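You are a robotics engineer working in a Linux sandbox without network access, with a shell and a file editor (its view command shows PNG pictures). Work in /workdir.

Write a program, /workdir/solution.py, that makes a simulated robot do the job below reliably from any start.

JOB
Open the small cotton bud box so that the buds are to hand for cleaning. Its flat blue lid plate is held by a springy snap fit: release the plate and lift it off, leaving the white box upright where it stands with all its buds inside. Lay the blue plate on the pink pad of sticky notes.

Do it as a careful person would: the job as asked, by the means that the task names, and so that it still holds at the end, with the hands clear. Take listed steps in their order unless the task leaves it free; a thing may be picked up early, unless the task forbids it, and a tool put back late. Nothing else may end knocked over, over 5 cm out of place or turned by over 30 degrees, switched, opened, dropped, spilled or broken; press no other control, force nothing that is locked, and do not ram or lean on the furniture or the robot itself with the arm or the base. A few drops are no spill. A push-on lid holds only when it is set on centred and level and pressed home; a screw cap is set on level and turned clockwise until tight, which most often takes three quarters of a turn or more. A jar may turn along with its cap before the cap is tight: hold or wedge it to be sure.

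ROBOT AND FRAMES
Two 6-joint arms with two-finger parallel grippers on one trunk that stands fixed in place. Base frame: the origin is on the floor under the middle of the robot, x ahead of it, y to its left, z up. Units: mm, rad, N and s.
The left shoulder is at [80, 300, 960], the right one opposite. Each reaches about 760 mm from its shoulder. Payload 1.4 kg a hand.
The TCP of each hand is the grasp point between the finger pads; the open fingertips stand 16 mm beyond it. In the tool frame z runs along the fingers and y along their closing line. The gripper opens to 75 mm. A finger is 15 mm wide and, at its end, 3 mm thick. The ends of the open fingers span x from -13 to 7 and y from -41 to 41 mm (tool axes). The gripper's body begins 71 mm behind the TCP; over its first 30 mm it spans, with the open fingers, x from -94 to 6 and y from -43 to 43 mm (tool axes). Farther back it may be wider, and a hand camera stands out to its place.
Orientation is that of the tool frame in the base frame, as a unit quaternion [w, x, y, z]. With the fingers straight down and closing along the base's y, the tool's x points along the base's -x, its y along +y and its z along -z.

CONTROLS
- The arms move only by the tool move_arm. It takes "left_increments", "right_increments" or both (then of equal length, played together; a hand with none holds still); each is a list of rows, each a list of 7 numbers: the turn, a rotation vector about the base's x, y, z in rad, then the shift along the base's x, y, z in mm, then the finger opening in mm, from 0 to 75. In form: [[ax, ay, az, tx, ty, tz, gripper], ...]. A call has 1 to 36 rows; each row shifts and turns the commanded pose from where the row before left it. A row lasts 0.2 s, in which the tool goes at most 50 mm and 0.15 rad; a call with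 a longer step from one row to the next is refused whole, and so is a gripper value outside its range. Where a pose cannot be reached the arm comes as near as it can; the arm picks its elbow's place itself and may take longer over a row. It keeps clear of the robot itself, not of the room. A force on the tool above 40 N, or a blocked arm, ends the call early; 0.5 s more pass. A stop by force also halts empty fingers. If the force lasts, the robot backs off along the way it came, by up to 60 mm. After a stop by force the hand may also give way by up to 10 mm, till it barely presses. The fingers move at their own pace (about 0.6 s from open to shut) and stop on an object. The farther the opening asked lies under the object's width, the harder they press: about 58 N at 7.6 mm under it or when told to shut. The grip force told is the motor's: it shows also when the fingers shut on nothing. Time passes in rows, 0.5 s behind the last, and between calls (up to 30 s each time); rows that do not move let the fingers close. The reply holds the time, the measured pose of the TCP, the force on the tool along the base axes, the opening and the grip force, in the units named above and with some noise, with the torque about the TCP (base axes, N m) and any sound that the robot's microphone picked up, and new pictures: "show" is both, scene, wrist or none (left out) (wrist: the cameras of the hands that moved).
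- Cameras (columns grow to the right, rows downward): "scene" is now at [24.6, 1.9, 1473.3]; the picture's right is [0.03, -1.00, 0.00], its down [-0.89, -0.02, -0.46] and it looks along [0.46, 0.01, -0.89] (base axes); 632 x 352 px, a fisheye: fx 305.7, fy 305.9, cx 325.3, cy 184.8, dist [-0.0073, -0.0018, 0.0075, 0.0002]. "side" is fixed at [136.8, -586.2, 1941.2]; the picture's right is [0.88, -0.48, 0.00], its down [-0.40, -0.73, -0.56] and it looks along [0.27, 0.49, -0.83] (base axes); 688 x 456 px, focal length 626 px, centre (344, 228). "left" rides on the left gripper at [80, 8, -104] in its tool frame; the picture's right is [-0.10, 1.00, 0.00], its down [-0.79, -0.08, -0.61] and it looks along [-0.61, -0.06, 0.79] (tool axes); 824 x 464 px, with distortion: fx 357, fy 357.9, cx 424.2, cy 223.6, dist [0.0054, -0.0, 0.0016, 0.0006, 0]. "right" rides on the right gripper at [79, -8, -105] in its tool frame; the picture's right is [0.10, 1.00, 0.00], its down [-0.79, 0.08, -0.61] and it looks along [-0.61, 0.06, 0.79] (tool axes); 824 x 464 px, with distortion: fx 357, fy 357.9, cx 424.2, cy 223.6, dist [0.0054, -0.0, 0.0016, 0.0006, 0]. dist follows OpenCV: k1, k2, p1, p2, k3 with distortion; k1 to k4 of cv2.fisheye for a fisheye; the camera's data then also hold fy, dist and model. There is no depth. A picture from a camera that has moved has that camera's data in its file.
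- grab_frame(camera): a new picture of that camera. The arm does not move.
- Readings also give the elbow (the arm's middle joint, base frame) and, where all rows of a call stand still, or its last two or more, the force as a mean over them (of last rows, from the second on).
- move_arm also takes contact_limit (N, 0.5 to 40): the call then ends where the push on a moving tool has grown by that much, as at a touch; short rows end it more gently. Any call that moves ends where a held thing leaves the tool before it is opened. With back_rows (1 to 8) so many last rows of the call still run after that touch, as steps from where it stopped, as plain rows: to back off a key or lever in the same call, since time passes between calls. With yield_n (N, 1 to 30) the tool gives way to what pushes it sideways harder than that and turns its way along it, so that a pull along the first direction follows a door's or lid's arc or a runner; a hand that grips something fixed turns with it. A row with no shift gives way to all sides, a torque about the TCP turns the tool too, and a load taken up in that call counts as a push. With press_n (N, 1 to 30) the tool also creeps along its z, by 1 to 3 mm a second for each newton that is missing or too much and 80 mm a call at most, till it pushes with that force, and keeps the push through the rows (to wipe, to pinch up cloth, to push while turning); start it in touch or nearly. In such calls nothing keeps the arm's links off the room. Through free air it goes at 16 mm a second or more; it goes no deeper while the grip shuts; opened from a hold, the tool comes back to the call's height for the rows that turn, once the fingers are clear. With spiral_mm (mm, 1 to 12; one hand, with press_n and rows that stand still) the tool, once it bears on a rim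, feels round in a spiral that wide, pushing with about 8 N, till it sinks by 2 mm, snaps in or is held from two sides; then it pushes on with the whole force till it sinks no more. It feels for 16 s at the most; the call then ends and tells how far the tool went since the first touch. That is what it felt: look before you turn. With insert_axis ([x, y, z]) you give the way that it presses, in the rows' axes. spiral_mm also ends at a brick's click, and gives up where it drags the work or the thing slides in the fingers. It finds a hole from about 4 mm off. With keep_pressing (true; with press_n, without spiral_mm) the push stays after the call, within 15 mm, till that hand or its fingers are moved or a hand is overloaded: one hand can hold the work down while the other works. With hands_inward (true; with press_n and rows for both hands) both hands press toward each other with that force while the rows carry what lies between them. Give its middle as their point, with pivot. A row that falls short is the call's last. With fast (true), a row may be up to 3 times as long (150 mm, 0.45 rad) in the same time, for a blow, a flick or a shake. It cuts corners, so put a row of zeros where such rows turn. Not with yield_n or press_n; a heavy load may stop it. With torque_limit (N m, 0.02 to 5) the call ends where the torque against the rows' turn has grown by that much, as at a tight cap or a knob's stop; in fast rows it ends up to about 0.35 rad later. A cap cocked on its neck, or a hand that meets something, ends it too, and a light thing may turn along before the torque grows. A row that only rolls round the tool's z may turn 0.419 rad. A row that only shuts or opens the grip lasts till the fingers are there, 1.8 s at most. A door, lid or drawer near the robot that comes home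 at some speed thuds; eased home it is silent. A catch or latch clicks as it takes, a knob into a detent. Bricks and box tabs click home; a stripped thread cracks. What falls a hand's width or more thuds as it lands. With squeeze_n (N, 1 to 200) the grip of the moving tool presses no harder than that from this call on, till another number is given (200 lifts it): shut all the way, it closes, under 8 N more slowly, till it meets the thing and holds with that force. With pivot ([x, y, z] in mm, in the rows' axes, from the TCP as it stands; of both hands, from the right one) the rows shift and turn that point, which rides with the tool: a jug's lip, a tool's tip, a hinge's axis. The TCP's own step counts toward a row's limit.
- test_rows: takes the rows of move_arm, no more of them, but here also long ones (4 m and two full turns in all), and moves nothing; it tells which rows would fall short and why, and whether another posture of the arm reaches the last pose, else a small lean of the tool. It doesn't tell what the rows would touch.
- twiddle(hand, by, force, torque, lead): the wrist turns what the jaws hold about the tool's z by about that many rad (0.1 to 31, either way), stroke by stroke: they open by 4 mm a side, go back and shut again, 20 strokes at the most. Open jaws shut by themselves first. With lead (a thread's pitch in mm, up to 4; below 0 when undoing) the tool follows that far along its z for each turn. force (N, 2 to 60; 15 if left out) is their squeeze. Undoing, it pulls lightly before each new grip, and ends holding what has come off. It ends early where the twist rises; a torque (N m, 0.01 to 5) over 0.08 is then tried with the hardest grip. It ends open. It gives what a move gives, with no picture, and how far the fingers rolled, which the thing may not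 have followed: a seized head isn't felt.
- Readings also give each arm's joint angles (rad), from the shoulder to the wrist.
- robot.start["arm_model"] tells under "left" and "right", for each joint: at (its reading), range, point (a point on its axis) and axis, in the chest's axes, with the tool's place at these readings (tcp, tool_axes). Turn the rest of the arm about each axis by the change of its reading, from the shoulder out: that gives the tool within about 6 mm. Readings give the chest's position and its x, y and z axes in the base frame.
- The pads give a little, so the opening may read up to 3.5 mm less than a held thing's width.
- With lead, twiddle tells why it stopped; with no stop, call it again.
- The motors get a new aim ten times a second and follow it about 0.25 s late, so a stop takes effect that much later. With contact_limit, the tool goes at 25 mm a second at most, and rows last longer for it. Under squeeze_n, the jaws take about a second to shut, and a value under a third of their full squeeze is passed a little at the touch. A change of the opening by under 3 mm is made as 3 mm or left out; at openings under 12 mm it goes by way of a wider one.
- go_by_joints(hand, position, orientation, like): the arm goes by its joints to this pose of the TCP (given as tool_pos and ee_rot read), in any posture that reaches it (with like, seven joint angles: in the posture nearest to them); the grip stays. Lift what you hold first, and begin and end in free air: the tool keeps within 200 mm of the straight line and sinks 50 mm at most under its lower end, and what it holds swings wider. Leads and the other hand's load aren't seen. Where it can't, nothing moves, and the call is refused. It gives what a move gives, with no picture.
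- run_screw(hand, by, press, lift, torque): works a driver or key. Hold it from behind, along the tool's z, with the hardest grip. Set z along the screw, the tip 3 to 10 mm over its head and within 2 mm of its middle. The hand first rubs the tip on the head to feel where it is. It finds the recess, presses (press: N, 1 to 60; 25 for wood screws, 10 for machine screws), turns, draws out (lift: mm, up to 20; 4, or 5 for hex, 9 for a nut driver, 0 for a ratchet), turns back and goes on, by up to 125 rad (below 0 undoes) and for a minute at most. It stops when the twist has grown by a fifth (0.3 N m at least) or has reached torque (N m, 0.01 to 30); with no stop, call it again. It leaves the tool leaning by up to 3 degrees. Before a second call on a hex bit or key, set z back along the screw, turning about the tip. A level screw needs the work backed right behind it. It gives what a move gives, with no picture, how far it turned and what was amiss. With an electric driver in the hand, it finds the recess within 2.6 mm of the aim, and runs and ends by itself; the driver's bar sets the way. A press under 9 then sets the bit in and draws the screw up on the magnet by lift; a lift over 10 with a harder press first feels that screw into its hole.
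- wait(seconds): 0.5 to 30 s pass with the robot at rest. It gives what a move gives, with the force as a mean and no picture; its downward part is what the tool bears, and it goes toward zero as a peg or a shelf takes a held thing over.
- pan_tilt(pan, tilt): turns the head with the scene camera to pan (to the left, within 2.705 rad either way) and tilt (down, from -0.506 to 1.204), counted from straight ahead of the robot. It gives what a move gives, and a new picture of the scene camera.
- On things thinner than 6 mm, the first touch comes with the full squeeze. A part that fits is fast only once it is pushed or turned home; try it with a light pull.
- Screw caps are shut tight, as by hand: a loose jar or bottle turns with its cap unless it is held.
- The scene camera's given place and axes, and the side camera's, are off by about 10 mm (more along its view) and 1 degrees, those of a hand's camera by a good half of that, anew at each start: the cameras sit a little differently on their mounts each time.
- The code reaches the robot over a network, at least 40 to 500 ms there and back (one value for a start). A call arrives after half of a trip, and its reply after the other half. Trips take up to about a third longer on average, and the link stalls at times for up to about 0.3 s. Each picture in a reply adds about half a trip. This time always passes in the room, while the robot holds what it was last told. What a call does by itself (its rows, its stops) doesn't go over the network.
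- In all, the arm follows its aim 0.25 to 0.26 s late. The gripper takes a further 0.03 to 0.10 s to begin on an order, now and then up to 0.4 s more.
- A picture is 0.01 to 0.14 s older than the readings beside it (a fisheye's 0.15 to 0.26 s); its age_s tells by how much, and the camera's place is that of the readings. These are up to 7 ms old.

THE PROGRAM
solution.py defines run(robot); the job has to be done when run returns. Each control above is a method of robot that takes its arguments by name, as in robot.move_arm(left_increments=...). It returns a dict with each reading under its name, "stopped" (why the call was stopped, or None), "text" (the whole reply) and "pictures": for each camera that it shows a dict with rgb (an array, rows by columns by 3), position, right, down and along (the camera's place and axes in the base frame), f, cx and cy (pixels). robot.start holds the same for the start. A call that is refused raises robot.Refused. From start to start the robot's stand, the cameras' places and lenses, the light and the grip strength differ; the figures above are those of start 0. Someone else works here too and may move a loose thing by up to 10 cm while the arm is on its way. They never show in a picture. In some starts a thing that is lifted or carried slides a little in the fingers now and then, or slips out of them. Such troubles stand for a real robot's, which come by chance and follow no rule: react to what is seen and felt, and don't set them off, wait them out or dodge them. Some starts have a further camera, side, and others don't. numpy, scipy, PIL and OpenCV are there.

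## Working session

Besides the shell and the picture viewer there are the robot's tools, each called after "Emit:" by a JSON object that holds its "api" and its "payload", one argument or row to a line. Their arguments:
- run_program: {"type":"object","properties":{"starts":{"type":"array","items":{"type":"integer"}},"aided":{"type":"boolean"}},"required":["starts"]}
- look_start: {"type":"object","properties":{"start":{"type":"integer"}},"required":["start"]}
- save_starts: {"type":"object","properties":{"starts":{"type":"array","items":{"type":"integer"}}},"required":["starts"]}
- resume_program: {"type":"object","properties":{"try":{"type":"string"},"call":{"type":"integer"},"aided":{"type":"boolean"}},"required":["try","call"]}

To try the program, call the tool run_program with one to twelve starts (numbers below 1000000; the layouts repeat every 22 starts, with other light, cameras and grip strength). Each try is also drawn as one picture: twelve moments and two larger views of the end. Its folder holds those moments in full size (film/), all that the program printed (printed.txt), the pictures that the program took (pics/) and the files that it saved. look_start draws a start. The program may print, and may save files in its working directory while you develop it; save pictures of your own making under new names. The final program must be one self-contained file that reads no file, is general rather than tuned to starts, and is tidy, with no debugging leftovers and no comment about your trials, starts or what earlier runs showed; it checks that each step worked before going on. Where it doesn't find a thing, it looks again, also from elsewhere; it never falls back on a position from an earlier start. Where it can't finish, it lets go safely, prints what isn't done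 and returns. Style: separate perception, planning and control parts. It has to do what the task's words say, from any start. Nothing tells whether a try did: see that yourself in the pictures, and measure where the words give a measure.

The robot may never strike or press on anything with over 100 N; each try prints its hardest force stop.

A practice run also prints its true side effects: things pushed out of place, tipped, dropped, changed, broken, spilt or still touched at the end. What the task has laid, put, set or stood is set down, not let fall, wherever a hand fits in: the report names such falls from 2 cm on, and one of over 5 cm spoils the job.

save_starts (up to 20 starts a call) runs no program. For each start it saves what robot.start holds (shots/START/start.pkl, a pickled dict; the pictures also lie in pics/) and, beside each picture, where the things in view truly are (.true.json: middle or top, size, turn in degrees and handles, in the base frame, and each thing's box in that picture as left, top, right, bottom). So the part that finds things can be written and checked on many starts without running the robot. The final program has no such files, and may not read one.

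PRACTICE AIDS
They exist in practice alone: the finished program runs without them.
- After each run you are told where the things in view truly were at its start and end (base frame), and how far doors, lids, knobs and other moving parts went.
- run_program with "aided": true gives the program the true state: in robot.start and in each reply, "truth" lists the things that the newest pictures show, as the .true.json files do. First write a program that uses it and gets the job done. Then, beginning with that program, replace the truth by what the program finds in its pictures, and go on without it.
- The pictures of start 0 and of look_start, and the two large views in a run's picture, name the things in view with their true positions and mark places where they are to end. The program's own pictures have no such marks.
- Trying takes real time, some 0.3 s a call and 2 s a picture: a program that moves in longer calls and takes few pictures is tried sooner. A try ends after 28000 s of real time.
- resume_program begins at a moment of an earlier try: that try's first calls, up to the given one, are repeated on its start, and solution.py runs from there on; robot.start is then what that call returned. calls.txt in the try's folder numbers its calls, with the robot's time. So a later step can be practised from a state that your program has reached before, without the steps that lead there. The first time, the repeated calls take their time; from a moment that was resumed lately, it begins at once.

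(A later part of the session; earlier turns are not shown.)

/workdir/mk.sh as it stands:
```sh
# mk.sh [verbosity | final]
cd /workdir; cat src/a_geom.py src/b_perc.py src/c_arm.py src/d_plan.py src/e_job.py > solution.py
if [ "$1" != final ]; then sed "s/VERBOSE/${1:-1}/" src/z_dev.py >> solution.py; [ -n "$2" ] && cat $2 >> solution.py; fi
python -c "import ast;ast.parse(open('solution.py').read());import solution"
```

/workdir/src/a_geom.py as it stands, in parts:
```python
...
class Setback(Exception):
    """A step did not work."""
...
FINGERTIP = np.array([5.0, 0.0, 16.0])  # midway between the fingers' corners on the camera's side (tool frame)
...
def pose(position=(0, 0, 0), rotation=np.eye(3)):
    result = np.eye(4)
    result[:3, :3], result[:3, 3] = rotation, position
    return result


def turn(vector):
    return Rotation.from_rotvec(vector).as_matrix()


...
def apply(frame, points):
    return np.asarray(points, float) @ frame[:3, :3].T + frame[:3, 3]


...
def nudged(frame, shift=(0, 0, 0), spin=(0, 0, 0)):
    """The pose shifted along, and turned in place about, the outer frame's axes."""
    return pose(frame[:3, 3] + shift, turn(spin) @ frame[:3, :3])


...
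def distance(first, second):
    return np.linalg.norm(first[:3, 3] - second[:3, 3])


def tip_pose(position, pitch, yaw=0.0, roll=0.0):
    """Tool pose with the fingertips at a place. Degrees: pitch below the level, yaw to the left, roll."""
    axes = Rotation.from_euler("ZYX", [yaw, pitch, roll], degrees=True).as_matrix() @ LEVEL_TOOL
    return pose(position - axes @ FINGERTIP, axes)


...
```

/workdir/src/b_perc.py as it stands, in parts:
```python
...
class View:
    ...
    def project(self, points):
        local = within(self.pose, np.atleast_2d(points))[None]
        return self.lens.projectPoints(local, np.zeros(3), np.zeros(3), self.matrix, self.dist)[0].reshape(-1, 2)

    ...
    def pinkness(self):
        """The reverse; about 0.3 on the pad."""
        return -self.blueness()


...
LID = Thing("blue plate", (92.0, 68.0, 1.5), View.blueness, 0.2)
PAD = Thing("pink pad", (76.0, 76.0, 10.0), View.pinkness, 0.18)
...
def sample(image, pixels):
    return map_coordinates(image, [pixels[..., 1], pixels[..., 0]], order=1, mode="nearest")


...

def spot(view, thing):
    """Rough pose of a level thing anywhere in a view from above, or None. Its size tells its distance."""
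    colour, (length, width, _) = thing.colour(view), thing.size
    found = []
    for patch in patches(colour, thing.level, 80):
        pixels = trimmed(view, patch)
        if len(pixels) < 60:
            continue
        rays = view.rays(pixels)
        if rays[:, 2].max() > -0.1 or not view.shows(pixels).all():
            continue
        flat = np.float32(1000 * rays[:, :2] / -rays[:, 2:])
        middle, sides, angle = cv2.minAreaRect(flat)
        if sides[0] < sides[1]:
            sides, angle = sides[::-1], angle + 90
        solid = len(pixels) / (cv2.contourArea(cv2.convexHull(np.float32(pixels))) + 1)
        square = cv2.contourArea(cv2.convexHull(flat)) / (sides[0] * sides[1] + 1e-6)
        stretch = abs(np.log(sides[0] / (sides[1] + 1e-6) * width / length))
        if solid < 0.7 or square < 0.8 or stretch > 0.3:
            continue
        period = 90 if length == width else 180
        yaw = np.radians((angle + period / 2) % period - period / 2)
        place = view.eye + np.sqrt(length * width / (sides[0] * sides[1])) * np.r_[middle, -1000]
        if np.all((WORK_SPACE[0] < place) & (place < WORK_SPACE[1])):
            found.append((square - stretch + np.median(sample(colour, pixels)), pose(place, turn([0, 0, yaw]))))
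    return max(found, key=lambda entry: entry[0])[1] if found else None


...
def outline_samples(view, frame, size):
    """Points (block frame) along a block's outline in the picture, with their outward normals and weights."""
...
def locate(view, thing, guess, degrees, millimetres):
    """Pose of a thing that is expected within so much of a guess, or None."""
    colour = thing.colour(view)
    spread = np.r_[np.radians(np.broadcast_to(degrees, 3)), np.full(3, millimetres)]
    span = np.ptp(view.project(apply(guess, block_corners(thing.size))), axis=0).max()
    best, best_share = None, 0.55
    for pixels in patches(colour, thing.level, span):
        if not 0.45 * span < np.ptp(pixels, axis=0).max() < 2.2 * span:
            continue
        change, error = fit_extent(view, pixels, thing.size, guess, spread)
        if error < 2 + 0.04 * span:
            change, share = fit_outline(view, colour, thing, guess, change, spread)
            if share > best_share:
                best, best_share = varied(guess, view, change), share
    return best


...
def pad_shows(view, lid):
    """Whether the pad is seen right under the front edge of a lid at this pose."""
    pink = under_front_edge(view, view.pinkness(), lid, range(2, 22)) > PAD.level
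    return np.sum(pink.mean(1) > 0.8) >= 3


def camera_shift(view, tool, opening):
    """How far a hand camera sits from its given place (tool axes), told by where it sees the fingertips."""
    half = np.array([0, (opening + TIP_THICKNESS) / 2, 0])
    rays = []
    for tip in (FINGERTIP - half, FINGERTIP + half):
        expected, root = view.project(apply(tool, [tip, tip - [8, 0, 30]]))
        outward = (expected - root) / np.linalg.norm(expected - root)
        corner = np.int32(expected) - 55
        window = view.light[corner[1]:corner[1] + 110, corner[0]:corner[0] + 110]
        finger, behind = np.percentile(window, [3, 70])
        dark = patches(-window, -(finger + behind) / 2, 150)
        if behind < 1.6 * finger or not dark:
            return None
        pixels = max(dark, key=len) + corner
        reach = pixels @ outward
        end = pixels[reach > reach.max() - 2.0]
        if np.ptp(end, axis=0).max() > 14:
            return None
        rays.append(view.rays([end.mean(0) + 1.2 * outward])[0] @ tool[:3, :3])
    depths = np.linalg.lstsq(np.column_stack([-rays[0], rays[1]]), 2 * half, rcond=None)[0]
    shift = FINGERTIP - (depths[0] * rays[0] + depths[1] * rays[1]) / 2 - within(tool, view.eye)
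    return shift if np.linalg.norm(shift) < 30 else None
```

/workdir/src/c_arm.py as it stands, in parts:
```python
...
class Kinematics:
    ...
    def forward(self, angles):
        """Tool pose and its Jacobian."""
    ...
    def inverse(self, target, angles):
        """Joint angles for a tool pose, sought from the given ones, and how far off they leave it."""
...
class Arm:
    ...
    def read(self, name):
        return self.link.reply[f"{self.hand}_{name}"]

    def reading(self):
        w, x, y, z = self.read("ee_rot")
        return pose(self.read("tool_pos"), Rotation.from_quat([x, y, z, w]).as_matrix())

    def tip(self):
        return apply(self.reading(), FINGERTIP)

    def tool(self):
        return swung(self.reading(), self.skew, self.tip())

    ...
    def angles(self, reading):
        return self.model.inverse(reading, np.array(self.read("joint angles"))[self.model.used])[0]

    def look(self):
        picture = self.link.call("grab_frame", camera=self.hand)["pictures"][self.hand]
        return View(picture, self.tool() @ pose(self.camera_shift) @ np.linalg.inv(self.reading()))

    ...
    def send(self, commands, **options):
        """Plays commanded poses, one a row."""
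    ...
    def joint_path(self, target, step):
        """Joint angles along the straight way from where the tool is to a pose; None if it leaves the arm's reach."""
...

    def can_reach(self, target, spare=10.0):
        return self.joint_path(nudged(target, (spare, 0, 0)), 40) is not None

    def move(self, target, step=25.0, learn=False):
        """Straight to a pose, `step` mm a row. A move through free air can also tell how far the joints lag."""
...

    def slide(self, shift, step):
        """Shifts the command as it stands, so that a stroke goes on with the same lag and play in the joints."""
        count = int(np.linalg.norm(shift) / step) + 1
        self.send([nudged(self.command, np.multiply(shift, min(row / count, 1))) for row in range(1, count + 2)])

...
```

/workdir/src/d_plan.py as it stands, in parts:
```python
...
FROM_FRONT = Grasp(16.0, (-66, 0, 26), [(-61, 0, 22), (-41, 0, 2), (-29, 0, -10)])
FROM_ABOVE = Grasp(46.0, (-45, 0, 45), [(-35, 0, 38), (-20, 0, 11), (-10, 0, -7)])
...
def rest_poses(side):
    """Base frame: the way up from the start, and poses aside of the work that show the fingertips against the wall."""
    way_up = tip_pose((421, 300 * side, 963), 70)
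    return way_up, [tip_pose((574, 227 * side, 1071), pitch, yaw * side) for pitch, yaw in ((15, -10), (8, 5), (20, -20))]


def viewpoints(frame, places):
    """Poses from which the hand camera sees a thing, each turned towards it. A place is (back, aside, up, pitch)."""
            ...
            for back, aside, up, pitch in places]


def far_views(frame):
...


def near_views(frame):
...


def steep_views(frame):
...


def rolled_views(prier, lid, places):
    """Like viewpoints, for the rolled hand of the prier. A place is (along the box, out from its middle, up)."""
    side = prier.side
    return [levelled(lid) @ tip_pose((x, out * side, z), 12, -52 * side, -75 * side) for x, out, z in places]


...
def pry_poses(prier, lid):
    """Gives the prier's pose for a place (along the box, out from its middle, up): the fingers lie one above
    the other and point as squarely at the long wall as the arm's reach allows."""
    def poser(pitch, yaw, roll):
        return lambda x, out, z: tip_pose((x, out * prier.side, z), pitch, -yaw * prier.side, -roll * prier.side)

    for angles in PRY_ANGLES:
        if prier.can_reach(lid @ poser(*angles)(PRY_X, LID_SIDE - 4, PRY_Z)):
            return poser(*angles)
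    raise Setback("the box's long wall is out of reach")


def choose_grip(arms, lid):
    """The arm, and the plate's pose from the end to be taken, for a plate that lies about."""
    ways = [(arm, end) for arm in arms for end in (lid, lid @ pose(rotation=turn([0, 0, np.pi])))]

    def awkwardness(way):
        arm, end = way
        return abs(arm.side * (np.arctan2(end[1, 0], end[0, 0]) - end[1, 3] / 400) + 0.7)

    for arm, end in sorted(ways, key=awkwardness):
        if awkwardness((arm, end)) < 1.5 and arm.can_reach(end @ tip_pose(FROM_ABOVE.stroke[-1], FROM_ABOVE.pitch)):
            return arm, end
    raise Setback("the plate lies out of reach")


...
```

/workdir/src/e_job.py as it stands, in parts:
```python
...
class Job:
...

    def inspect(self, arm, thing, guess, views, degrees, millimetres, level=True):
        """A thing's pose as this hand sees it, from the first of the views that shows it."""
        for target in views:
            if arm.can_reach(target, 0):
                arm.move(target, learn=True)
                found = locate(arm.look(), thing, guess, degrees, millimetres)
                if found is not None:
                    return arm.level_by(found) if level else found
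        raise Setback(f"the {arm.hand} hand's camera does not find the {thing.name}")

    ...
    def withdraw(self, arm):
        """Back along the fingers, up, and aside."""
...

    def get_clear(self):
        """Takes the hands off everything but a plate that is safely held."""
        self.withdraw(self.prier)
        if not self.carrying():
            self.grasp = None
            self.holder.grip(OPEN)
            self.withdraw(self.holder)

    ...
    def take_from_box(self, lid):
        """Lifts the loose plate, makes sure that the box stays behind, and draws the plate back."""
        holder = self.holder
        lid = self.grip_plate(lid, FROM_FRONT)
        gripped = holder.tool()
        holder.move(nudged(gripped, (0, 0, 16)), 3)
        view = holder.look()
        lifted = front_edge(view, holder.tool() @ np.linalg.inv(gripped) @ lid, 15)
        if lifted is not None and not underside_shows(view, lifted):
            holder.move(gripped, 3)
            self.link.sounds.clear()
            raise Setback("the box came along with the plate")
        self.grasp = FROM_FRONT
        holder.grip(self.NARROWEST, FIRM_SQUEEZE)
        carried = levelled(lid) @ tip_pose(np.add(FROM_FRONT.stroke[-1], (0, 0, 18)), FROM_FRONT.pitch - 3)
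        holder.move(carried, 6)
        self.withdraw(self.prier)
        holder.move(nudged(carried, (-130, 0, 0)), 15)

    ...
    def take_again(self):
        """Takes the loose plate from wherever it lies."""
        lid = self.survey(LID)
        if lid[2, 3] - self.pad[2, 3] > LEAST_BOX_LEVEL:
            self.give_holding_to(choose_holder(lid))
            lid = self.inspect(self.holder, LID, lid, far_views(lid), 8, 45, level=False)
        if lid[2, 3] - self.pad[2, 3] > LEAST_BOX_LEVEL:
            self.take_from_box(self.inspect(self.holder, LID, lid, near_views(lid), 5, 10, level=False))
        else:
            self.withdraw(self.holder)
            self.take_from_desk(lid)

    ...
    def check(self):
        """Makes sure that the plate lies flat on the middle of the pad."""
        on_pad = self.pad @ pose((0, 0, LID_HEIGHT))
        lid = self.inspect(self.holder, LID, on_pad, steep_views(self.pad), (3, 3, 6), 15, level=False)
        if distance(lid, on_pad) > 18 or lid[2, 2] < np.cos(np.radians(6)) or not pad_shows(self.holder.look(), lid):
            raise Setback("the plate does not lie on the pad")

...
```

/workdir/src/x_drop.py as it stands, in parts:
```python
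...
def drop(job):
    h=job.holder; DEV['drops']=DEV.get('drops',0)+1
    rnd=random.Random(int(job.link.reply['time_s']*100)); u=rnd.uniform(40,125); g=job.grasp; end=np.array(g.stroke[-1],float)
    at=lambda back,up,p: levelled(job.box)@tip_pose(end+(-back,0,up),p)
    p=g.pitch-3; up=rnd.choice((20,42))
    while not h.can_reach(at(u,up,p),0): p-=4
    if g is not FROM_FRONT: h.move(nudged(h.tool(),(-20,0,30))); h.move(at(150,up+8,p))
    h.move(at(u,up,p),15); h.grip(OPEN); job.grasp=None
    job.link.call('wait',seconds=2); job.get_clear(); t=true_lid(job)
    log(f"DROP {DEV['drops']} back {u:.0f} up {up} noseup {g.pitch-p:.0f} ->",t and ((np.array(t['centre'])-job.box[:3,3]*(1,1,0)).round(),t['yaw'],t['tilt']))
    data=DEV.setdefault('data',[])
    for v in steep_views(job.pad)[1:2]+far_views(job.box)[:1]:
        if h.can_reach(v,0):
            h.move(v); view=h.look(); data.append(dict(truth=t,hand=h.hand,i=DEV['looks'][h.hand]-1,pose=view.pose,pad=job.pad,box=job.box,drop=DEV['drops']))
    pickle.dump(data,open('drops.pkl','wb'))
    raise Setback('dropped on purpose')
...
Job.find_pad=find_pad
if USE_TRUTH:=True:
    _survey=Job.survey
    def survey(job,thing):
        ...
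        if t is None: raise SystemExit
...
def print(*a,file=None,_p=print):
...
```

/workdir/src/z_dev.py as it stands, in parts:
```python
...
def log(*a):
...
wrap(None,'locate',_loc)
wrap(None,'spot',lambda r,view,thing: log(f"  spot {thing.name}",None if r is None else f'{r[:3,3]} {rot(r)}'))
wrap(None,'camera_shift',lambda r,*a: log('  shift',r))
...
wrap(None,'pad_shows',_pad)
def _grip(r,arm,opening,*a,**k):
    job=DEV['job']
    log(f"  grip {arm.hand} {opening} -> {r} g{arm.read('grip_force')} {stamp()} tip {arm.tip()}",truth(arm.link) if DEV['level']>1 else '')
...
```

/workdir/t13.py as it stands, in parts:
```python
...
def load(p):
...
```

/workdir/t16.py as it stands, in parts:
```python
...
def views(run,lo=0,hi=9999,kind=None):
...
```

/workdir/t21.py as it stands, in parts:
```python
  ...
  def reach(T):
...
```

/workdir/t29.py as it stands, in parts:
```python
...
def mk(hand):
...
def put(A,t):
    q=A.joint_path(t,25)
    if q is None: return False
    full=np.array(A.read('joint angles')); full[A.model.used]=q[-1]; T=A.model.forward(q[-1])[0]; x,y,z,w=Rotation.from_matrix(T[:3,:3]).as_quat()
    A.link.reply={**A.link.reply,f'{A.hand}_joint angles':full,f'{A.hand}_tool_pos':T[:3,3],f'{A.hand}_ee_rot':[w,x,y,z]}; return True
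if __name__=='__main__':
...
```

```bash
cd /workdir && cp -r src old/src_043 && python - <<'E'
import re
def sub(f,a,b):
    s=open(f).read(); assert s.count(a)==1,(f,a,s.count(a)); open(f,'w').write(s.replace(a,b))
P='src/b_perc.py'
sub(P,'''def spot(view, thing):
    """Rough pose of a level thing anywhere in a view from above, or None. Its size tells its distance."""''',
'''def spot(view, thing, least_fill=0.7):
    """Rough pose of a level thing anywhere in a view from above, or None. Its size tells its distance."""''')
sub(P,"        solid = len(pixels)","        fill = len(pixels)")
sub(P,"if solid < 0.7 or square","if fill < least_fill or square")
sub(P,"best, best_share = None, 0.55","best, best_share = None, 0.33")
sub(P,'''def camera_shift(''','''def pad_round(view, lid):
    """Whether the pad is seen along more of the lid's outline than one lying beside it could be."""
    points, normals, _ = outline_samples(view, lid, LID.size)
    return np.mean(sample(view.pinkness(), view.project(apply(lid, points)) + 3 * normals) > PAD.level) > 0.25


def camera_shift(''')
D='src/d_plan.py'
sub(D,'''def rolled_views(''','''def search_views(pad, box):
    """They show the desk round the pad, and then the box's support."""
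    return viewpoints(pad, [(100, aside, 120, 75) for aside in (0, 110, -110)]) + viewpoints(box, [(150, 0, 100, 48)])


def rolled_views(''')
sub(D,'''    ways = [(arm, end) for arm in arms for end in (lid, lid @ pose(rotation=turn([0, 0, np.pi])))]
''','''    ends = [end for end in (lid, lid @ pose(rotation=turn([0, 0, np.pi]))) if end[0, 0] > -0.25]
''')
sub(D,'''    for arm, end in sorted(ways, key=awkwardness):
        if awkwardness((arm, end)) < 1.5 and arm.can_reach(end @ tip_pose(FROM_ABOVE.stroke[-1], FROM_ABOVE.pitch)):
''','''    for arm, end in sorted(((arm, end) for arm in arms for end in ends), key=awkwardness):
        if arm.can_reach(end @ tip_pose(FROM_ABOVE.stroke[-1], FROM_ABOVE.pitch), 0):
''')
J='src/e_job.py'
sub(J,'''    def inspect(self''','''    def search(self):
        """The loose plate's rough pose. On its back it shows only a thin blue rim, too thin for the head's camera."""
        try:
            return self.survey(LID)
        except Setback:
            holder = self.holder
        for target in search_views(self.pad, self.box):
            if holder.can_reach(target, 0):
                holder.move(target, learn=True)
                found = spot(holder.look(), LID, least_fill=0.1)
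                if found is not None:
                    self.withdraw(holder)
                    return found
        raise Setback("no camera finds the plate")

    def inspect(self''')
sub(J,'''        lid = self.survey(LID)
        if lid[2, 3] - self.pad''','''        lid = self.search()
        if lid[2, 3] - self.pad''')
sub(J,"np.add(FROM_FRONT.stroke[-1], (0, 0, 18))","np.add(FROM_FRONT.stroke[-1], (0, 0, 40))")
sub(J,"or not pad_shows(self.holder.look(), lid):","or not pad_round(self.holder.look(), lid):")
Z='src/z_dev.py'
sub(Z,'''lambda r,view,thing: log(f"  spot''','''lambda r,view,thing,**k: log(f"  spot''')
sub(Z,"def _grip(","def _round(r,view,lid):\n    p,n,_=outline_samples(view,lid,LID.size); log('  padround',r,'%.2f'%np.mean(sample(view.pinkness(),view.project(apply(lid,p))+3*n)>PAD.level))\nwrap(None,'pad_round',_round)\ndef _grip(")
X='src/x_drop.py'
sub(X,"USE_TRUTH:=True","USE_TRUTH:=False")
sub(X,"up=rnd.choice((20,42))","up=rnd.choice((42,42,60))")
sub(X,"    while not h.can_reach(at(u,up,p),0): p-=4\n","    if h.hand=='right': up=42; u=max(u,75)\n    while not (h.can_reach(at(u,up,p),0) and h.can_reach(at(150,up+8,p),0)) and p>-20: p-=4\n")
sub(X,"for v in steep_views(job.pad)[1:2]+far_views(job.box)[:1]:","for v in []:")
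sub(X,"DROPS=5","DROPS=3")
E
sh mk.sh 1 src/x_drop.py
cat > t30.py <<'E'
from t16 import *
import os
for run in sorted(glob.glob('runs/03[3-9]*')+glob.glob('runs/04*')):
    run=run[5:]
    if not os.path.exists(f'runs/{run}/views.pkl'): continue
    L=pickle.load(open(f'runs/{run}/views.pkl','rb'))
    try: V=views(run,L[-1][0],9999,'plate')
    except Exception as e: continue
    for n,k,p,v,g in V:
        r=locate(v,LID,g,(3,3,6),15)
        if r is None: print(run,n,None); continue
        pts,nn,_=outline_samples(v,r,LID.size); print(run,n,r[:3,3],[round(np.mean(sample(v.pinkness(),v.project(apply(r,pts))+d*nn)>PAD.level),2) for d in (2,3,4)])
E
python t30.py
```

```text
033_start10 89 [590.7  15.5 818.4] [np.float64(0.31), np.float64(0.54), np.float64(0.67)]
033_start3 86 [534.9  74.4 819. ] [np.float64(0.17), np.float64(0.51), np.float64(0.52)]
033_start5 95 [536.6  15.7 816.4] [np.float64(0.31), np.float64(0.53), np.float64(0.52)]
033_start7 90 [585.7  19.3 813.5] [np.float64(0.34), np.float64(0.61), np.float64(0.56)]
033_start8 104 [530.7  19.2 811.4] [np.float64(0.44), np.float64(0.65), np.float64(0.56)]
043_start11 128 [520.1  33.6 816.3] [np.float64(0.22), np.float64(0.22), np.float64(0.21)]
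043_start12 285 [568.6  21.4 812.1] [np.float64(0.17), np.float64(0.16), np.float64(0.16)]
043_start15 239 [491.2  47.2 803. ] [np.float64(0.18), np.float64(0.16), np.float64(0.11)]
043_start16 127 [510.4  21.4 810.3] [np.float64(0.54), np.float64(0.48), np.float64(0.25)]
```

```bash
cd /workdir && python - <<'E'
s=open('src/b_perc.py').read()
s=s.replace('''"""Whether the pad is seen along more of the lid's outline than one lying beside it could be."""''','''"""Whether the pad is seen along a good part of the lid's outline."""''').replace("> PAD.level) > 0.25","> PAD.level) > 0.2")
open('src/b_perc.py','w').write(s)
E
sh mk.sh 1 src/x_drop.py
```

```text
(no output)
```

Emit:
{"api": "run_program", "payload": {
  "starts": [11,12,13,15],
  "aided": true
}}

```text
start 11: the program ran to its end; ended at 262 s after 208 calls; force stops 0; side effects: cotton bud box/cap was dropped, not set down; picture: runs/044_start11/film.png
truly, at the start (base frame, mm): cotton bud box middle [680.0, 20.0, 921.0], turned 0.0 degrees; black USB plug middle [543.0, 193.0, 804.0], turned -59.0 degrees; black USB lead middle [568.0, 361.0, 802.0]; inspection lamp switch middle [530.0, 540.0, 822.0], turned to 0.0 degrees (shut 0.0, open 14.0); second white USB plug middle [644.0, 439.0, 804.0], turned -23.0 degrees; white USB lead middle [524.0, 555.0, 809.0]; sticky notes middle [530.0, 20.0, 805.0], turned 0.0 degrees; inspection lamp middle [600.0, 573.0, 955.0], turned 20.0 degrees; second black USB plug middle [786.0, 284.0, 804.0], turned -42.0 degrees; toner tub lid middle [680.0, 20.0, 907.0], turned 0.0 degrees; cotton bud box lid middle [680.0, 20.0, 932.0], turned 0.0 degrees; beige toner tub middle [680.0, 20.0, 853.0], turned 0.0 degrees; dark grey laptop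 middle [564.0, 230.0, 521.0], turned -90.0 degrees; black laptop lid middle [568.0, 192.0, 510.0], turned to -0.0 degrees (shut 0.0, open 135.0); black laptop middle [568.0, 192.0, 497.0], turned -91.0 degrees
truly, at the end (base frame, mm): cotton bud box middle [682.0, 23.0, 921.0], turned 0.0 degrees; black USB plug middle [543.0, 193.0, 804.0], turned -59.0 degrees; cotton bud middle [682.0, 37.0, 916.0], turned 0.0 degrees; cotton bud middle [681.0, 27.0, 916.0], turned -1.0 degrees; cotton bud middle [683.0, 19.0, 916.0], turned 1.0 degrees; toner tub lid middle [680.0, 20.0, 907.0], turned 0.0 degrees; cotton bud middle [682.0, 10.0, 916.0], turned 0.0 degrees; black USB lead middle [568.0, 361.0, 802.0]; cotton bud middle [681.0, 0.0, 916.0], turned -1.0 degrees; beige toner tub middle [680.0, 20.0, 853.0], turned 0.0 degrees; cotton bud box lid middle [526.0, 21.0, 812.0], turned -179.0 degrees; sticky notes middle [532.0, 18.0, 805.0], turned 0.0 degrees; second white USB plug middle [644.0, 439.0, 804.0], turned -23.0 degrees; second black USB plug middle [786.0, 284.0, 804.0], turned -42.0 degrees; inspection lamp middle [600.0, 573.0, 955.0], turned 20.0 degrees; pen pot middle [860.0, 200.0, 849.0], turned 0.0 degrees
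truly, parts that move: inspection lamp switch turns from 0 (shut) to 14 (open) degrees: 0 at the start, 0 to 0 on the way, 0 at the end; black laptop lid turns from 0 (shut) to 135 (open) degrees: -0 at the start, -0 to -0 on the way, -0 at the end

start 12: the program ran to its end; ended at 138 s after 109 calls; force stops 0; side effects: none; picture: runs/044_start12/film.png
truly, at the start (base frame, mm): cotton bud box middle [730.0, 20.0, 921.0], turned 0.0 degrees; black USB plug middle [593.0, 193.0, 804.0], turned -59.0 degrees; black USB lead middle [618.0, 361.0, 802.0]; inspection lamp switch middle [580.0, 540.0, 822.0], turned to 0.0 degrees (shut 0.0, open 14.0); white USB lead middle [574.0, 555.0, 809.0]; second white USB plug middle [694.0, 439.0, 804.0], turned -23.0 degrees; sticky notes middle [580.0, 20.0, 805.0], turned 0.0 degrees; inspection lamp middle [650.0, 573.0, 955.0], turned 20.0 degrees; dark grey laptop lid middle [715.0, 229.0, 627.0], turned to 92.0 degrees (shut 0.0, open 135.0); dark grey laptop middle [614.0, 230.0, 521.0], turned -90.0 degrees; toner tub lid middle [730.0, 20.0, 907.0], turned 0.0 degrees; beige toner tub middle [730.0, 20.0, 853.0], turned 0.0 degrees; cotton bud box lid middle [730.0, 20.0, 932.0], turned 0.0 degrees; second black USB plug middle [836.0, 284.0, 804.0], turned -42.0 degrees; black laptop lid middle [618.0, 192.0, 510.0], turned to -0.0 degrees (shut 0.0, open 135.0)
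truly, at the end (base frame, mm): cotton bud box middle [731.0, 25.0, 921.0], turned -1.0 degrees; cotton bud box lid middle [572.0, -1.0, 812.0], turned -170.0 degrees; sticky notes middle [580.0, 20.0, 805.0], turned 0.0 degrees; black USB plug middle [593.0, 193.0, 804.0], turned -59.0 degrees; cotton bud middle [730.0, 29.0, 916.0], turned -2.0 degrees; cotton bud middle [730.0, 2.0, 916.0], turned -2.0 degrees; cotton bud middle [731.0, 12.0, 916.0], turned -1.0 degrees; toner tub lid middle [730.0, 20.0, 907.0], turned 0.0 degrees; cotton bud middle [731.0, 39.0, 916.0], turned -1.0 degrees; cotton bud middle [732.0, 21.0, 916.0], turned 0.0 degrees; cotton bud middle [732.0, 48.0, 916.0], turned 0.0 degrees; beige toner tub middle [730.0, 20.0, 853.0], turned 0.0 degrees; black USB lead middle [618.0, 361.0, 802.0]
truly, parts that move: inspection lamp switch turns from 0 (shut) to 14 (open) degrees: 0 at the start, 0 to 0 on the way, 0 at the end; dark grey laptop lid turns from 0 (shut) to 135 (open) degrees: 92 at the start, 92 to 92 on the way, 92 at the end; black laptop lid turns from 0 (shut) to 135 (open) degrees: -0 at the start, -0 to -0 on the way, -0 at the end

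start 13: the program ran to its end; ended at 314 s after 208 calls; force stops 0; side effects: cotton bud box/cap was dropped, not set down; picture: runs/044_start13/film.png
truly, at the start (base frame, mm): cotton bud box middle [680.0, 20.0, 921.0], turned 0.0 degrees; black USB plug middle [543.0, 193.0, 804.0], turned -59.0 degrees; black USB lead middle [568.0, 361.0, 802.0]; inspection lamp switch middle [530.0, 540.0, 822.0], turned to 0.0 degrees (shut 0.0, open 14.0); second white USB plug middle [644.0, 439.0, 804.0], turned -23.0 degrees; white USB lead middle [524.0, 555.0, 809.0]; sticky notes middle [530.0, 20.0, 805.0], turned 0.0 degrees; inspection lamp middle [600.0, 573.0, 955.0], turned 20.0 degrees; second black USB plug middle [786.0, 284.0, 804.0], turned -42.0 degrees; toner tub lid middle [680.0, 20.0, 907.0], turned 0.0 degrees; beige toner tub middle [680.0, 20.0, 853.0], turned 0.0 degrees; cotton bud box lid middle [680.0, 20.0, 932.0], turned 0.0 degrees; dark grey laptop middle [564.0, 230.0, 521.0], turned -90.0 degrees; black laptop lid middle [568.0, 192.0, 510.0], turned to -0.0 degrees (shut 0.0, open 135.0); black laptop middle [568.0, 192.0, 497.0], turned -91.0 degrees
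truly, at the end (base frame, mm): cotton bud box middle [684.0, 20.0, 921.0], turned 2.0 degrees; black USB plug middle [543.0, 193.0, 804.0], turned -59.0 degrees; cotton bud middle [685.0, 43.0, 916.0], turned 3.0 degrees; cotton bud middle [685.0, 34.0, 916.0], turned 2.0 degrees; cotton bud middle [682.0, 24.0, 916.0], turned 0.0 degrees; cotton bud middle [684.0, 16.0, 916.0], turned 2.0 degrees; toner tub lid middle [680.0, 20.0, 907.0], turned 0.0 degrees; cotton bud middle [683.0, 7.0, 916.0], turned 1.0 degrees; black USB lead middle [568.0, 361.0, 802.0]; cotton bud box lid middle [525.0, 22.0, 812.0], turned -3.0 degrees; beige toner tub middle [680.0, 20.0, 853.0], turned 0.0 degrees; sticky notes middle [533.0, 20.0, 805.0], turned -1.0 degrees; second white USB plug middle [644.0, 439.0, 804.0], turned -23.0 degrees; second black USB plug middle [786.0, 284.0, 804.0], turned -42.0 degrees; inspection lamp middle [600.0, 573.0, 955.0], turned 20.0 degrees; pen pot middle [860.0, 200.0, 849.0], turned 0.0 degrees
truly, parts that move: inspection lamp switch turns from 0 (shut) to 14 (open) degrees: 0 at the start, 0 to 0 on the way, 0 at the end; black laptop lid turns from 0 (shut) to 135 (open) degrees: -0 at the start, -0 to -0 on the way, -0 at the end; dark grey laptop lid turns from 0 (shut) to 135 (open) degrees: 92 at the start, 92 to 92 on the way, 92 at the end

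start 15: the program ran to its end; ended at 131 s after 98 calls; force stops 0; side effects: none; picture: runs/044_start15/film.png
truly, at the start (base frame, mm): cotton bud box middle [680.0, 20.0, 921.0], turned 0.0 degrees; black USB plug middle [543.0, 193.0, 804.0], turned -59.0 degrees; black USB lead middle [568.0, 361.0, 802.0]; inspection lamp switch middle [530.0, 540.0, 822.0], turned to 0.0 degrees (shut 0.0, open 14.0); second white USB plug middle [644.0, 439.0, 804.0], turned -23.0 degrees; white USB lead middle [524.0, 555.0, 809.0]; sticky notes middle [530.0, 20.0, 805.0], turned 0.0 degrees; inspection lamp middle [600.0, 573.0, 955.0], turned 20.0 degrees; second black USB plug middle [786.0, 284.0, 804.0], turned -42.0 degrees; toner tub lid middle [680.0, 20.0, 907.0], turned 0.0 degrees; beige toner tub middle [680.0, 20.0, 853.0], turned 0.0 degrees; cotton bud box lid middle [680.0, 20.0, 932.0], turned 0.0 degrees; dark grey laptop middle [564.0, 230.0, 521.0], turned -90.0 degrees; black laptop lid middle [568.0, 192.0, 510.0], turned to -0.0 degrees (shut 0.0, open 135.0); black laptop middle [568.0, 192.0, 497.0], turned -91.0 degrees
truly, at the end (base frame, mm): cotton bud box middle [681.0, 23.0, 921.0], turned -1.0 degrees; cotton bud box lid middle [528.0, 31.0, 812.0], turned 173.0 degrees; sticky notes middle [530.0, 20.0, 805.0], turned 0.0 degrees; cotton bud middle [680.0, 26.0, 916.0], turned -1.0 degrees; cotton bud middle [681.0, 36.0, 916.0], turned -1.0 degrees; cotton bud middle [682.0, 45.0, 916.0], turned 0.0 degrees; cotton bud middle [680.0, 0.0, 916.0], turned -1.0 degrees; cotton bud middle [681.0, 9.0, 916.0], turned 0.0 degrees; toner tub lid middle [679.0, 20.0, 907.0], turned 0.0 degrees; cotton bud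 middle [682.0, 18.0, 916.0], turned 1.0 degrees; black USB plug middle [543.0, 193.0, 804.0], turned -59.0 degrees; beige toner tub middle [679.0, 20.0, 853.0], turned 0.0 degrees; black USB lead middle [568.0, 361.0, 802.0]
truly, parts that move: inspection lamp switch turns from 0 (shut) to 14 (open) degrees: 0 at the start, 0 to 0 on the way, 0 at the end; black laptop lid turns from 0 (shut) to 135 (open) degrees: -0 at the start, -0 to -0 on the way, -0 at the end
```

```bash
cd /workdir && for s in 11 12 13 15; do echo "--- $s"; sed -n '/== take_from_box/,$p' runs/044_start$s/log.txt | grep -E 'DROP|SETBACK|spot|== (take|lay|check)|padround|!!' | sed -E 's/tub \[[67][378][09], [27]0, 853\] y0 t0 \| //; s/ +/ /g; s/\[ /[/g' | grep -v 'spot blue plate None' ; done
```

```text
--- 11
== take_from_box #75 t97 box [682, 23, 921] y0 t0 | lid [554, 25, 978] y1 t5 | pad [530, 20, 805] y0 t0
DROP 1 back 51 up 42 noseup 3 -> (array([-126., 41., 811.]), -13.0, 13)
SETBACK dropped on purpose
 spot blue plate [541.2 45.8 846.6] [0. 0. -7.9]
== take_from_desk #108 t140 box [682, 23, 921] y0 t0 | lid [559, 63, 849] y-13 t14 | pad [530, 20, 805] y0 t0
DROP 2 back 124 up 42 noseup 3 -> (array([-129., -1., 812.]), 0.0, 0)
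SETBACK dropped on purpose
 spot blue plate [558. 4.1 822.6] [0. 0. 0.1]
== take_from_desk #137 t176 box [682, 23, 921] y0 t0 | lid [557, 22, 846] y0 t1 | pad [530, 20, 805] y0 t0
DROP 3 back 107 up 42 noseup 3 -> (array([-123., -2., 812.]), -178.0, 180)
SETBACK dropped on purpose
 spot blue plate [551.5 29.2 822.6] [0. 0. 2.7]
== take_from_desk #186 t238 box [682, 23, 921] y0 t0 | lid [562, 20, 845] y-178 t179 | pad [532, 18, 805] y0 t0
== lay #199 t252 box [682, 23, 921] y0 t0 | lid [526, 21, 812] y-179 t180 | pad [532, 18, 805] y0 t0
 padround True 0.22
== check #203 t254 box [682, 23, 921] y0 t0 | lid [526, 21, 812] y-179 t180 | pad [532, 18, 805] y0 t0
--- 12
== take_from_box #80 t106 box [731, 25, 921] y-1 t0 | lid [603, 31, 976] y0 t2 | pad [580, 20, 805] y0 t0
DROP 1 back 91 up 60 noseup 3 -> (array([-165., -20., 812.]), -170.0, 180)
SETBACK dropped on purpose
 spot blue plate [559.5 -6.6 820. ] [0. 0. 8.3]
 !! withdraw: the left hand cannot reach [454. 22. 999.]
SETBACK the left hand cannot reach [454. 22. 999.]
 !! withdraw: the left hand cannot reach [454. 22. 999.]
SETBACK the left hand cannot reach [454. 22. 999.]
 !! withdraw: the left hand cannot reach [454. 22. 999.]
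SETBACK the left hand cannot reach [454. 22. 999.]
--- 13
== take_from_box #69 t106 box [683, 20, 921] y2 t0 | lid [553, 24, 979] y1 t4 | pad [530, 20, 805] y0 t0
DROP 1 back 120 up 42 noseup 3 -> (array([-125., -1., 812.]), -1.0, 0)
SETBACK dropped on purpose
 spot blue plate [590.3 26.5 787.8] [0. 0. 0.2]
== take_from_desk #105 t160 box [683, 20, 921] y2 t0 | lid [562, 19, 849] y-2 t0 | pad [531, 19, 805] y-1 t0
DROP 2 back 80 up 42 noseup 3 -> (array([-178., 1., 812.]), -177.0, 180)
SETBACK dropped on purpose
 spot blue plate [500.1 15.4 820.4] [0. 0. 2.6]
== take_from_desk #154 t235 box [684, 20, 921] y2 t0 | lid [506, 21, 846] y-177 t179 | pad [532, 20, 805] y-1 t0
DROP 3 back 88 up 42 noseup 11 -> (array([-193., -10., 812.]), -9.0, 15)
SETBACK dropped on purpose
 spot blue plate [464.1 13.5 875.9] [0. 0. -7.]
== take_from_desk #186 t286 box [684, 20, 921] y2 t0 | lid [489, 12, 848] y-10 t14 | pad [533, 19, 805] y-1 t0
== lay #199 t302 box [684, 20, 921] y2 t0 | lid [525, 22, 812] y-3 t0 | pad [533, 20, 805] y-1 t0
 padround True 0.35
== check #203 t304 box [684, 20, 921] y2 t0 | lid [525, 22, 812] y-3 t0 | pad [533, 20, 805] y-1 t0
--- 15
== take_from_box #69 t96 box [681, 23, 921] y-1 t0 | lid [554, 29, 973] y0 t5 | pad [530, 20, 805] y0 t0
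DROP 1 back 113 up 60 noseup 3 -> (array([-162., 7., 812.]), 173.0, 180)
SETBACK dropped on purpose
 spot blue plate [519.2 34.2 818.9] [0. 0. -6.8]
 !! withdraw: the left hand cannot reach [422. 40. 1023.]
SETBACK the left hand cannot reach [422. 40. 1023.]
 !! withdraw: the left hand cannot reach [422. 40. 1023.]
SETBACK the left hand cannot reach [422. 40. 1023.]
 !! withdraw: the left hand cannot reach [422. 40. 1023.]
SETBACK the left hand cannot reach [422. 40. 1023.]
```

```bash
cd /workdir && cat > t31.py <<'E'
from t29 import *
import copy
A=mk('left'); base=A.link.reply; rest=rest_poses(1)[1][0]
def wd(A):
    s=''
    if A.tip()[2]<990:
        s+='a' if put(A,nudged(A.tool(),-40*A.tool()[:3,2]+(0,0,8))) else '-'
        s+='b' if put(A,nudged(A.tool(),(-20,0,max(990-A.tip()[2],0)/2))) else '-'
    return s+('R' if put(A,rest) else '!')
for px,py in((530,70),(580,20),(530,20),(530,-20),(580,-20),(530,-70),(480,20),(600,100)):
    pad=pose((px,py,810)); box=pose((px+150,py,934)); out=[]
    for pitch in (75,68,62):
        o=[]
        for v in viewpoints(pad,[(100,a,120,pitch) for a in (0,110,-110)]):
            A.link.reply=base; o.append(wd(A) if put(A,v) else 'x')
        out.append(' '.join(o))
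    o=[]
    for v in steep_views(pad)+far_views(box)+near_views(box)+viewpoints(box,[(150,0,100,48)]):
        A.link.reply=base; o.append(wd(A) if put(A,v) else 'x')
    print(px,py,' | '.join(out),'||',' '.join(o))
    o=[]
    for yaw in range(-105,106,15):
        A.link.reply=base; o.append(wd(A) if put(A,pose((px,py,810),turn([0,0,np.radians(yaw)]))@tip_pose((-10,0,-7),46)) else 'x')
    print('     ',' '.join(o))
print(np.degrees(A.model.low).round(),np.degrees(A.model.high).round())
E
python t31.py
```

```text
530 70 abR abR x | abR abR x | abR abR --R || abR abR abR abR abR R R R R abR abR abR abR abR R
      a-R abR abR abR abR abR abR abR abR abR abR x x x x
580 20 x abR x | abR abR x | abR abR x || abR abR abR abR abR R R R x abR abR abR abR abR x
      x a-R abR abR abR abR abR abR abR abR x x x x x
530 20 abR abR x | abR abR x | abR abR x || abR abR abR abR abR R R R R abR abR abR abR abR R
      -bR abR abR abR abR abR abR abR abR abR --R x x x x
530 -20 -bR abR x | abR abR x | abR abR x || abR abR abR abR abR R R R x abR abR abR abR abR x
      x abR abR abR abR abR abR abR abR abR x x x x x
580 -20 x abR x | x abR x | abR abR x || abR abR abR abR abR R R R x abR abR abR abR abR x
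      x x abR abR abR abR abR abR abR x x x x x x
530 -70 x abR x | x abR x | abR abR x || abR abR abR ab! abR R R R x abR abR abR abR abR x
      x abR abR abR abR abR abR abR abR x x x x x x
480 20 abR abR x | abR abR x | abR abR x || abR abR abR abR abR R R R R abR abR abR abR abR R
      abR abR abR abR abR abR abR abR abR abR a-R x x x x
600 100 -bR abR x | abR abR x | abR abR x || abR abR abR abR abR R R R R abR abR abR abR abR x
      x x abR abR abR abR abR abR abR abR a-R x x x x
[-148.  -88.    2.  -88.    2. -118.] [173. 118. 175.  88. 178. 118.]
```

```bash
cd /workdir && cat > ed.py <<'E'
def sub(f,a,b):
    f='/workdir/src/'+{'a':'a_geom','b':'b_perc','c':'c_arm','d':'d_plan','e':'e_job','z':'z_dev','x':'x_drop'}[f]+'.py'
    s=open(f).read(); assert s.count(a)==1,(f,a,s.count(a)); open(f,'w').write(s.replace(a,b))
E
python - <<'E'
from ed import sub
sub('c','''    def joint_path(self, target, step):
        """Joint angles along the straight way from where the tool is to a pose; None if it leaves the arm's reach."""''',
'''    def joint_path(self, target, step, slack=1.0):
        """Joint angles along the straight way to a pose; None if that leaves the arm's reach by over `slack` mm."""''')
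sub('c',"            if error > 1:","            if error > slack:")
sub('c',"def move(self, target, step=25.0, learn=False):","def move(self, target, step=25.0, learn=False, slack=1.0):")
sub('c',"path = self.joint_path(target, step)\n","path = self.joint_path(target, step, slack)\n")
sub('e','''        """Back along the fingers, up, and aside."""''','''        """Back along the fingers, up, and aside, as straight as the joints' ranges allow."""''')
sub('e',"(0, 0, 8)), 8)","(0, 0, 8)), 8, slack=60)")
sub('e',"0) / 2)), 15)\n        arm.move(rest)","0) / 2)), 15, slack=60)\n        arm.move(rest, slack=60)")
sub('d','''    return viewpoints(pad, [(100, aside, 120, 75) for aside in (0, 110, -110)]) + viewpoints(box, [(150, 0, 100, 48)])''',
'''    over_desk = [(130, 0, 120, 64), (130, 90, 120, 64), (130, -90, 120, 64), (170, 0, 90, 55)]
    return viewpoints(pad, over_desk) + viewpoints(box, [(170, 0, 80, 42)])''')
sub('b',"> PAD.level) > 0.2","> PAD.level) > 0.15")
sub('b',"along a good part of the lid's outline","along part of the lid's outline")
E
cat > t31.py <<'E'
from t29 import *
A=mk('left'); base=A.link.reply; rest=rest_poses(1)[1][0]
def put2(A,t,sl=60):
    q=A.joint_path(t,25,sl)
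    if q is None: return None
    s=A.reading(); dev=0
    for i,a in enumerate(q): dev=max(dev,np.linalg.norm(A.model.forward(a)[0][:3,3]-(s[:3,3]+(t[:3,3]-s[:3,3])*i/(len(q)-1))))
    full=np.array(A.read('joint angles')); full[A.model.used]=q[-1]; T=A.model.forward(q[-1])[0]; x,y,z,w=Rotation.from_matrix(T[:3,:3]).as_quat()
    A.link.reply={**A.link.reply,f'{A.hand}_joint angles':full,f'{A.hand}_tool_pos':T[:3,3],f'{A.hand}_ee_rot':[w,x,y,z]}; return dev
def wd(A):
    s=[]
    if A.tip()[2]<990:
        s+=[put2(A,nudged(A.tool(),-40*A.tool()[:3,2]+(0,0,8)))]
        s+=[put2(A,nudged(A.tool(),(-20,0,max(990-A.tip()[2],0)/2)))]
    s+=[put2(A,rest)]
    return '!' if None in s or distance(A.reading(),rest)>2 else '%d'%max(s)
for px,py in((530,70),(580,20),(530,20),(530,-20),(580,-20),(530,-70),(480,20),(600,100)):
    pad=pose((px,py,810)); box=pose((px+150,py,934)); out=[]
    for vs in (search_views(pad,box),steep_views(pad),far_views(box)+near_views(box),[pose((px,py,810),turn([0,0,np.radians(yaw)]))@tip_pose((-10,0,-7),46) for yaw in range(-105,106,15)]):
        o=[]
        for v in vs:
            A.link.reply=base; o.append(wd(A) if put(A,v) else 'x')
        out.append(' '.join(o))
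    print(px,py,' | '.join(out))
E
python t31.py; sh mk.sh 1 src/x_drop.py
```

```text
530 70 0 0 0 0 0 | 0 0 0 0 0 | 0 0 0 0 0 0 0 0 0 | ! 0 0 0 0 0 0 0 0 0 0 x x x x
580 20 0 0 x 0 0 | 0 0 0 0 0 | 0 0 0 x 0 0 0 0 0 | x 4 0 0 0 0 0 0 0 0 x x x x x
530 20 0 0 ! 0 0 | 0 0 0 0 0 | 0 0 0 0 0 0 0 0 0 | ! 0 0 0 0 0 0 0 0 0 ! x x x x
530 -20 0 0 x 0 0 | 0 0 0 0 0 | 0 0 0 x 0 0 0 0 0 | x 0 0 0 0 0 0 0 0 0 x x x x x
580 -20 0 0 x 0 ! | 0 0 0 0 0 | 0 0 0 x 0 0 0 0 0 | x x 0 0 0 0 0 0 0 x x x x x x
530 -70 0 0 x 0 x | 0 0 0 ! 0 | 0 0 0 x 0 0 0 0 0 | x 0 0 0 0 0 0 0 0 x x x x x x
480 20 0 0 16 0 0 | 0 0 0 0 0 | 0 0 0 0 0 0 0 0 0 | 0 0 0 0 0 0 0 0 0 0 21 x x x x
600 100 0 0 0 0 0 | 0 0 0 0 0 | 0 0 0 0 0 0 0 0 0 | x x 0 0 0 0 0 0 0 0 ! x x x x
```

```bash
cd /workdir && cat > t32.py <<'E'
exec(open('t31.py').read().split('for px,py')[0])
np.set_printoptions(precision=0,suppress=True,linewidth=170)
home=A.angles(A.reading()); print('home',np.degrees(home))
def ang(): return np.degrees(A.angles(A.reading()))
pad=pose((530,20,810)); 
for name,v in (('s',search_views(pad,pad)[2]),('-105',pad@pose(rotation=turn([0,0,np.radians(-105)]))@tip_pose((-10,0,-7),46)),('45',pad@pose(rotation=turn([0,0,np.radians(45)]))@tip_pose((-10,0,-7),46)),('st',steep_views(pose((530,-70,810)))[3])):
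    A.link.reply=base; put(A,v); print(name,ang())
    print(' a',put2(A,nudged(A.tool(),-40*A.tool()[:3,2]+(0,0,8))),ang())
    print(' b',put2(A,nudged(A.tool(),(-20,0,max(990-A.tip()[2],0)/2))),ang())
    q=A.angles(A.reading()); print('  joint way',np.array([apply(A.model.forward(q+(home-q)*t)[0],FINGERTIP) for t in np.linspace(0,1,6)]).tolist().__repr__()[:0],*[apply(A.model.forward(q+(home-q)*t)[0],FINGERTIP) for t in np.linspace(0,1,6)])
    print(' R',put2(A,rest),ang(),distance(A.reading(),rest))
E
python t32.py
```

```text
home [  7.   3. 109.  -8.  87.  -1.]
s [ 51.  56.  30.  85. 114.  68.]
 a 58.19642366310196 [ 53.  64.   2.  88. 115.  70.]
 b None [ 53.  64.   2.  88. 115.  70.]
  joint way  [ 420. -124.  991.] [ 491.  -87. 1018.] [ 548.  -25. 1039.] [ 583.   53. 1055.] [ 592.  141. 1066.] [ 574.  227. 1071.]
 R None [ 53.  64.   2.  88. 115.  70.] 386.7178574755408
-105 [ 20.  71.  33.  71.  46. -83.]
 a 1.7723225657515744 [ 17.  76.  15.  87.  46. -87.]
 b None [ 17.  76.  15.  87.  46. -87.]
  joint way  [538.  57. 839.] [579.  88. 879.] [604. 122. 925.] [612. 157. 975.] [ 601.  192. 1024.] [ 574.  227. 1071.]
 R 0.007568629931135292 [  7.   3. 109.  -8.  87.  -1.] 0.0011713130225743137
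45 [ 41.  75.  26.  76. 134.  85.]
 a 2.4407176824164902 [ 44.  74.  19.  85. 134.  89.]
 b None [ 44.  74.  19.  85. 134.  89.]
  joint way  [502.  -5. 840.] [543.  18. 877.] [575.  57. 922.] [594. 108. 972.] [ 594.  167. 1022.] [ 574.  227. 1071.]
 R 0.00900277375554667 [  7.   3. 109.  -8.  87.  -1.] 0.0039049172727678803
st [ 53.  59.  36.  64. 125.  56.]
 a 0.0006333286188919768 [ 56.  59.  27.  75. 126.  59.]
 b 2.462707742212229 [ 58.  64.   9.  88. 126.  61.]
  joint way  [ 406. -111.  962.] [477. -77. 986.] [ 536.  -19. 1010.] [ 575.   57. 1033.] [ 589.  142. 1054.] [ 574.  227. 1071.]
 R None [ 58.  64.   9.  88. 126.  61.] 391.21978573096635
```

```bash
cd /workdir && python - <<'E'
from ed import sub
sub('c','''    def joint_path(self, target, step, slack=1.0):
        """Joint angles along the straight way to a pose; None if that leaves the arm's reach by over `slack` mm."""''','''    def joint_path(self, target, step):
        """Joint angles along the straight way from where the tool is to a pose; None if it leaves the arm's reach."""''')
sub('c',"            if error > slack:","            if error > 1:")
sub('c',"def move(self, target, step=25.0, learn=False, slack=1.0):","def move(self, target, step=25.0, learn=False):")
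sub('c',"path = self.joint_path(target, step, slack)\n","path = self.joint_path(target, step)\n")
sub('c',"def can_reach(self, target, spare=10.0):","def can_reach(self, target, spare=0.0):")
sub('d',"PRY_Z)):\n            return poser","PRY_Z), 10):\n            return poser")
sub('d',"FROM_ABOVE.pitch), 0):","FROM_ABOVE.pitch)):")
sub('c','''    def slide(''','''    def swing(self, target):
        """To a pose by the joints, for where the straight way would leave their ranges."""
        start, end = self.angles(self.command), self.model.inverse(target, self.model.rest)[0]
        self.send([self.model.forward(start + (end - start) * part)[0] for part in np.linspace(0, 1, 25)[1:]])

    def slide(''')
s=open('src/e_job.py').read()
a=s.index('        """Back along the fingers, up'); b=s.index('    def get_clear')
s=s[:a]+'''        """Back along the fingers, up, and aside."""
        rest = rest_poses(arm.side)[1][0]
        if distance(arm.reading(), rest) < 40:
            return
        if arm.tip()[2] < 990:
            back = nudged(arm.tool(), -40 * arm.tool()[:3, 2] + (0, 0, 8))
            up = nudged(back, (-20, 0, max(990 - apply(back, FINGERTIP)[2], 0) / 2))
            for target, step in ((back, 8), (up, 15)):
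                if arm.can_reach(target, -5):
                    arm.move(target, step)
        if arm.can_reach(rest):
            arm.move(rest)
        else:
            arm.swing(rest)

'''+s[b:]
s=s.replace("can_reach(target, 0)","can_reach(target)").replace("can_reach(target, -5)","can_reach(target)")
open('src/e_job.py','w').write(s)
E
cat > t32.py <<'E'
from t29 import *
np.set_printoptions(precision=0,suppress=True,linewidth=170)
for h in('left','right'):
    A=mk(h); print(np.degrees(A.angles(A.reading())),[np.degrees(x) for x in A.model.inverse(rest_poses(A.side)[1][0],A.model.rest)])
E
python t32.py; sh mk.sh 1 src/x_drop.py
```

```text
[  7.   3. 109.  -8.  87.  -1.] [array([  7.,   3., 109.,  -8.,  87.,  -1.]), np.float64(0.0022205117415165267)]
[  7.   3. 109.  -8.  87.  -1.] [array([  7.,   3., 109.,  -8.,  87.,  -1.]), np.float64(0.00291409370196758)]
```

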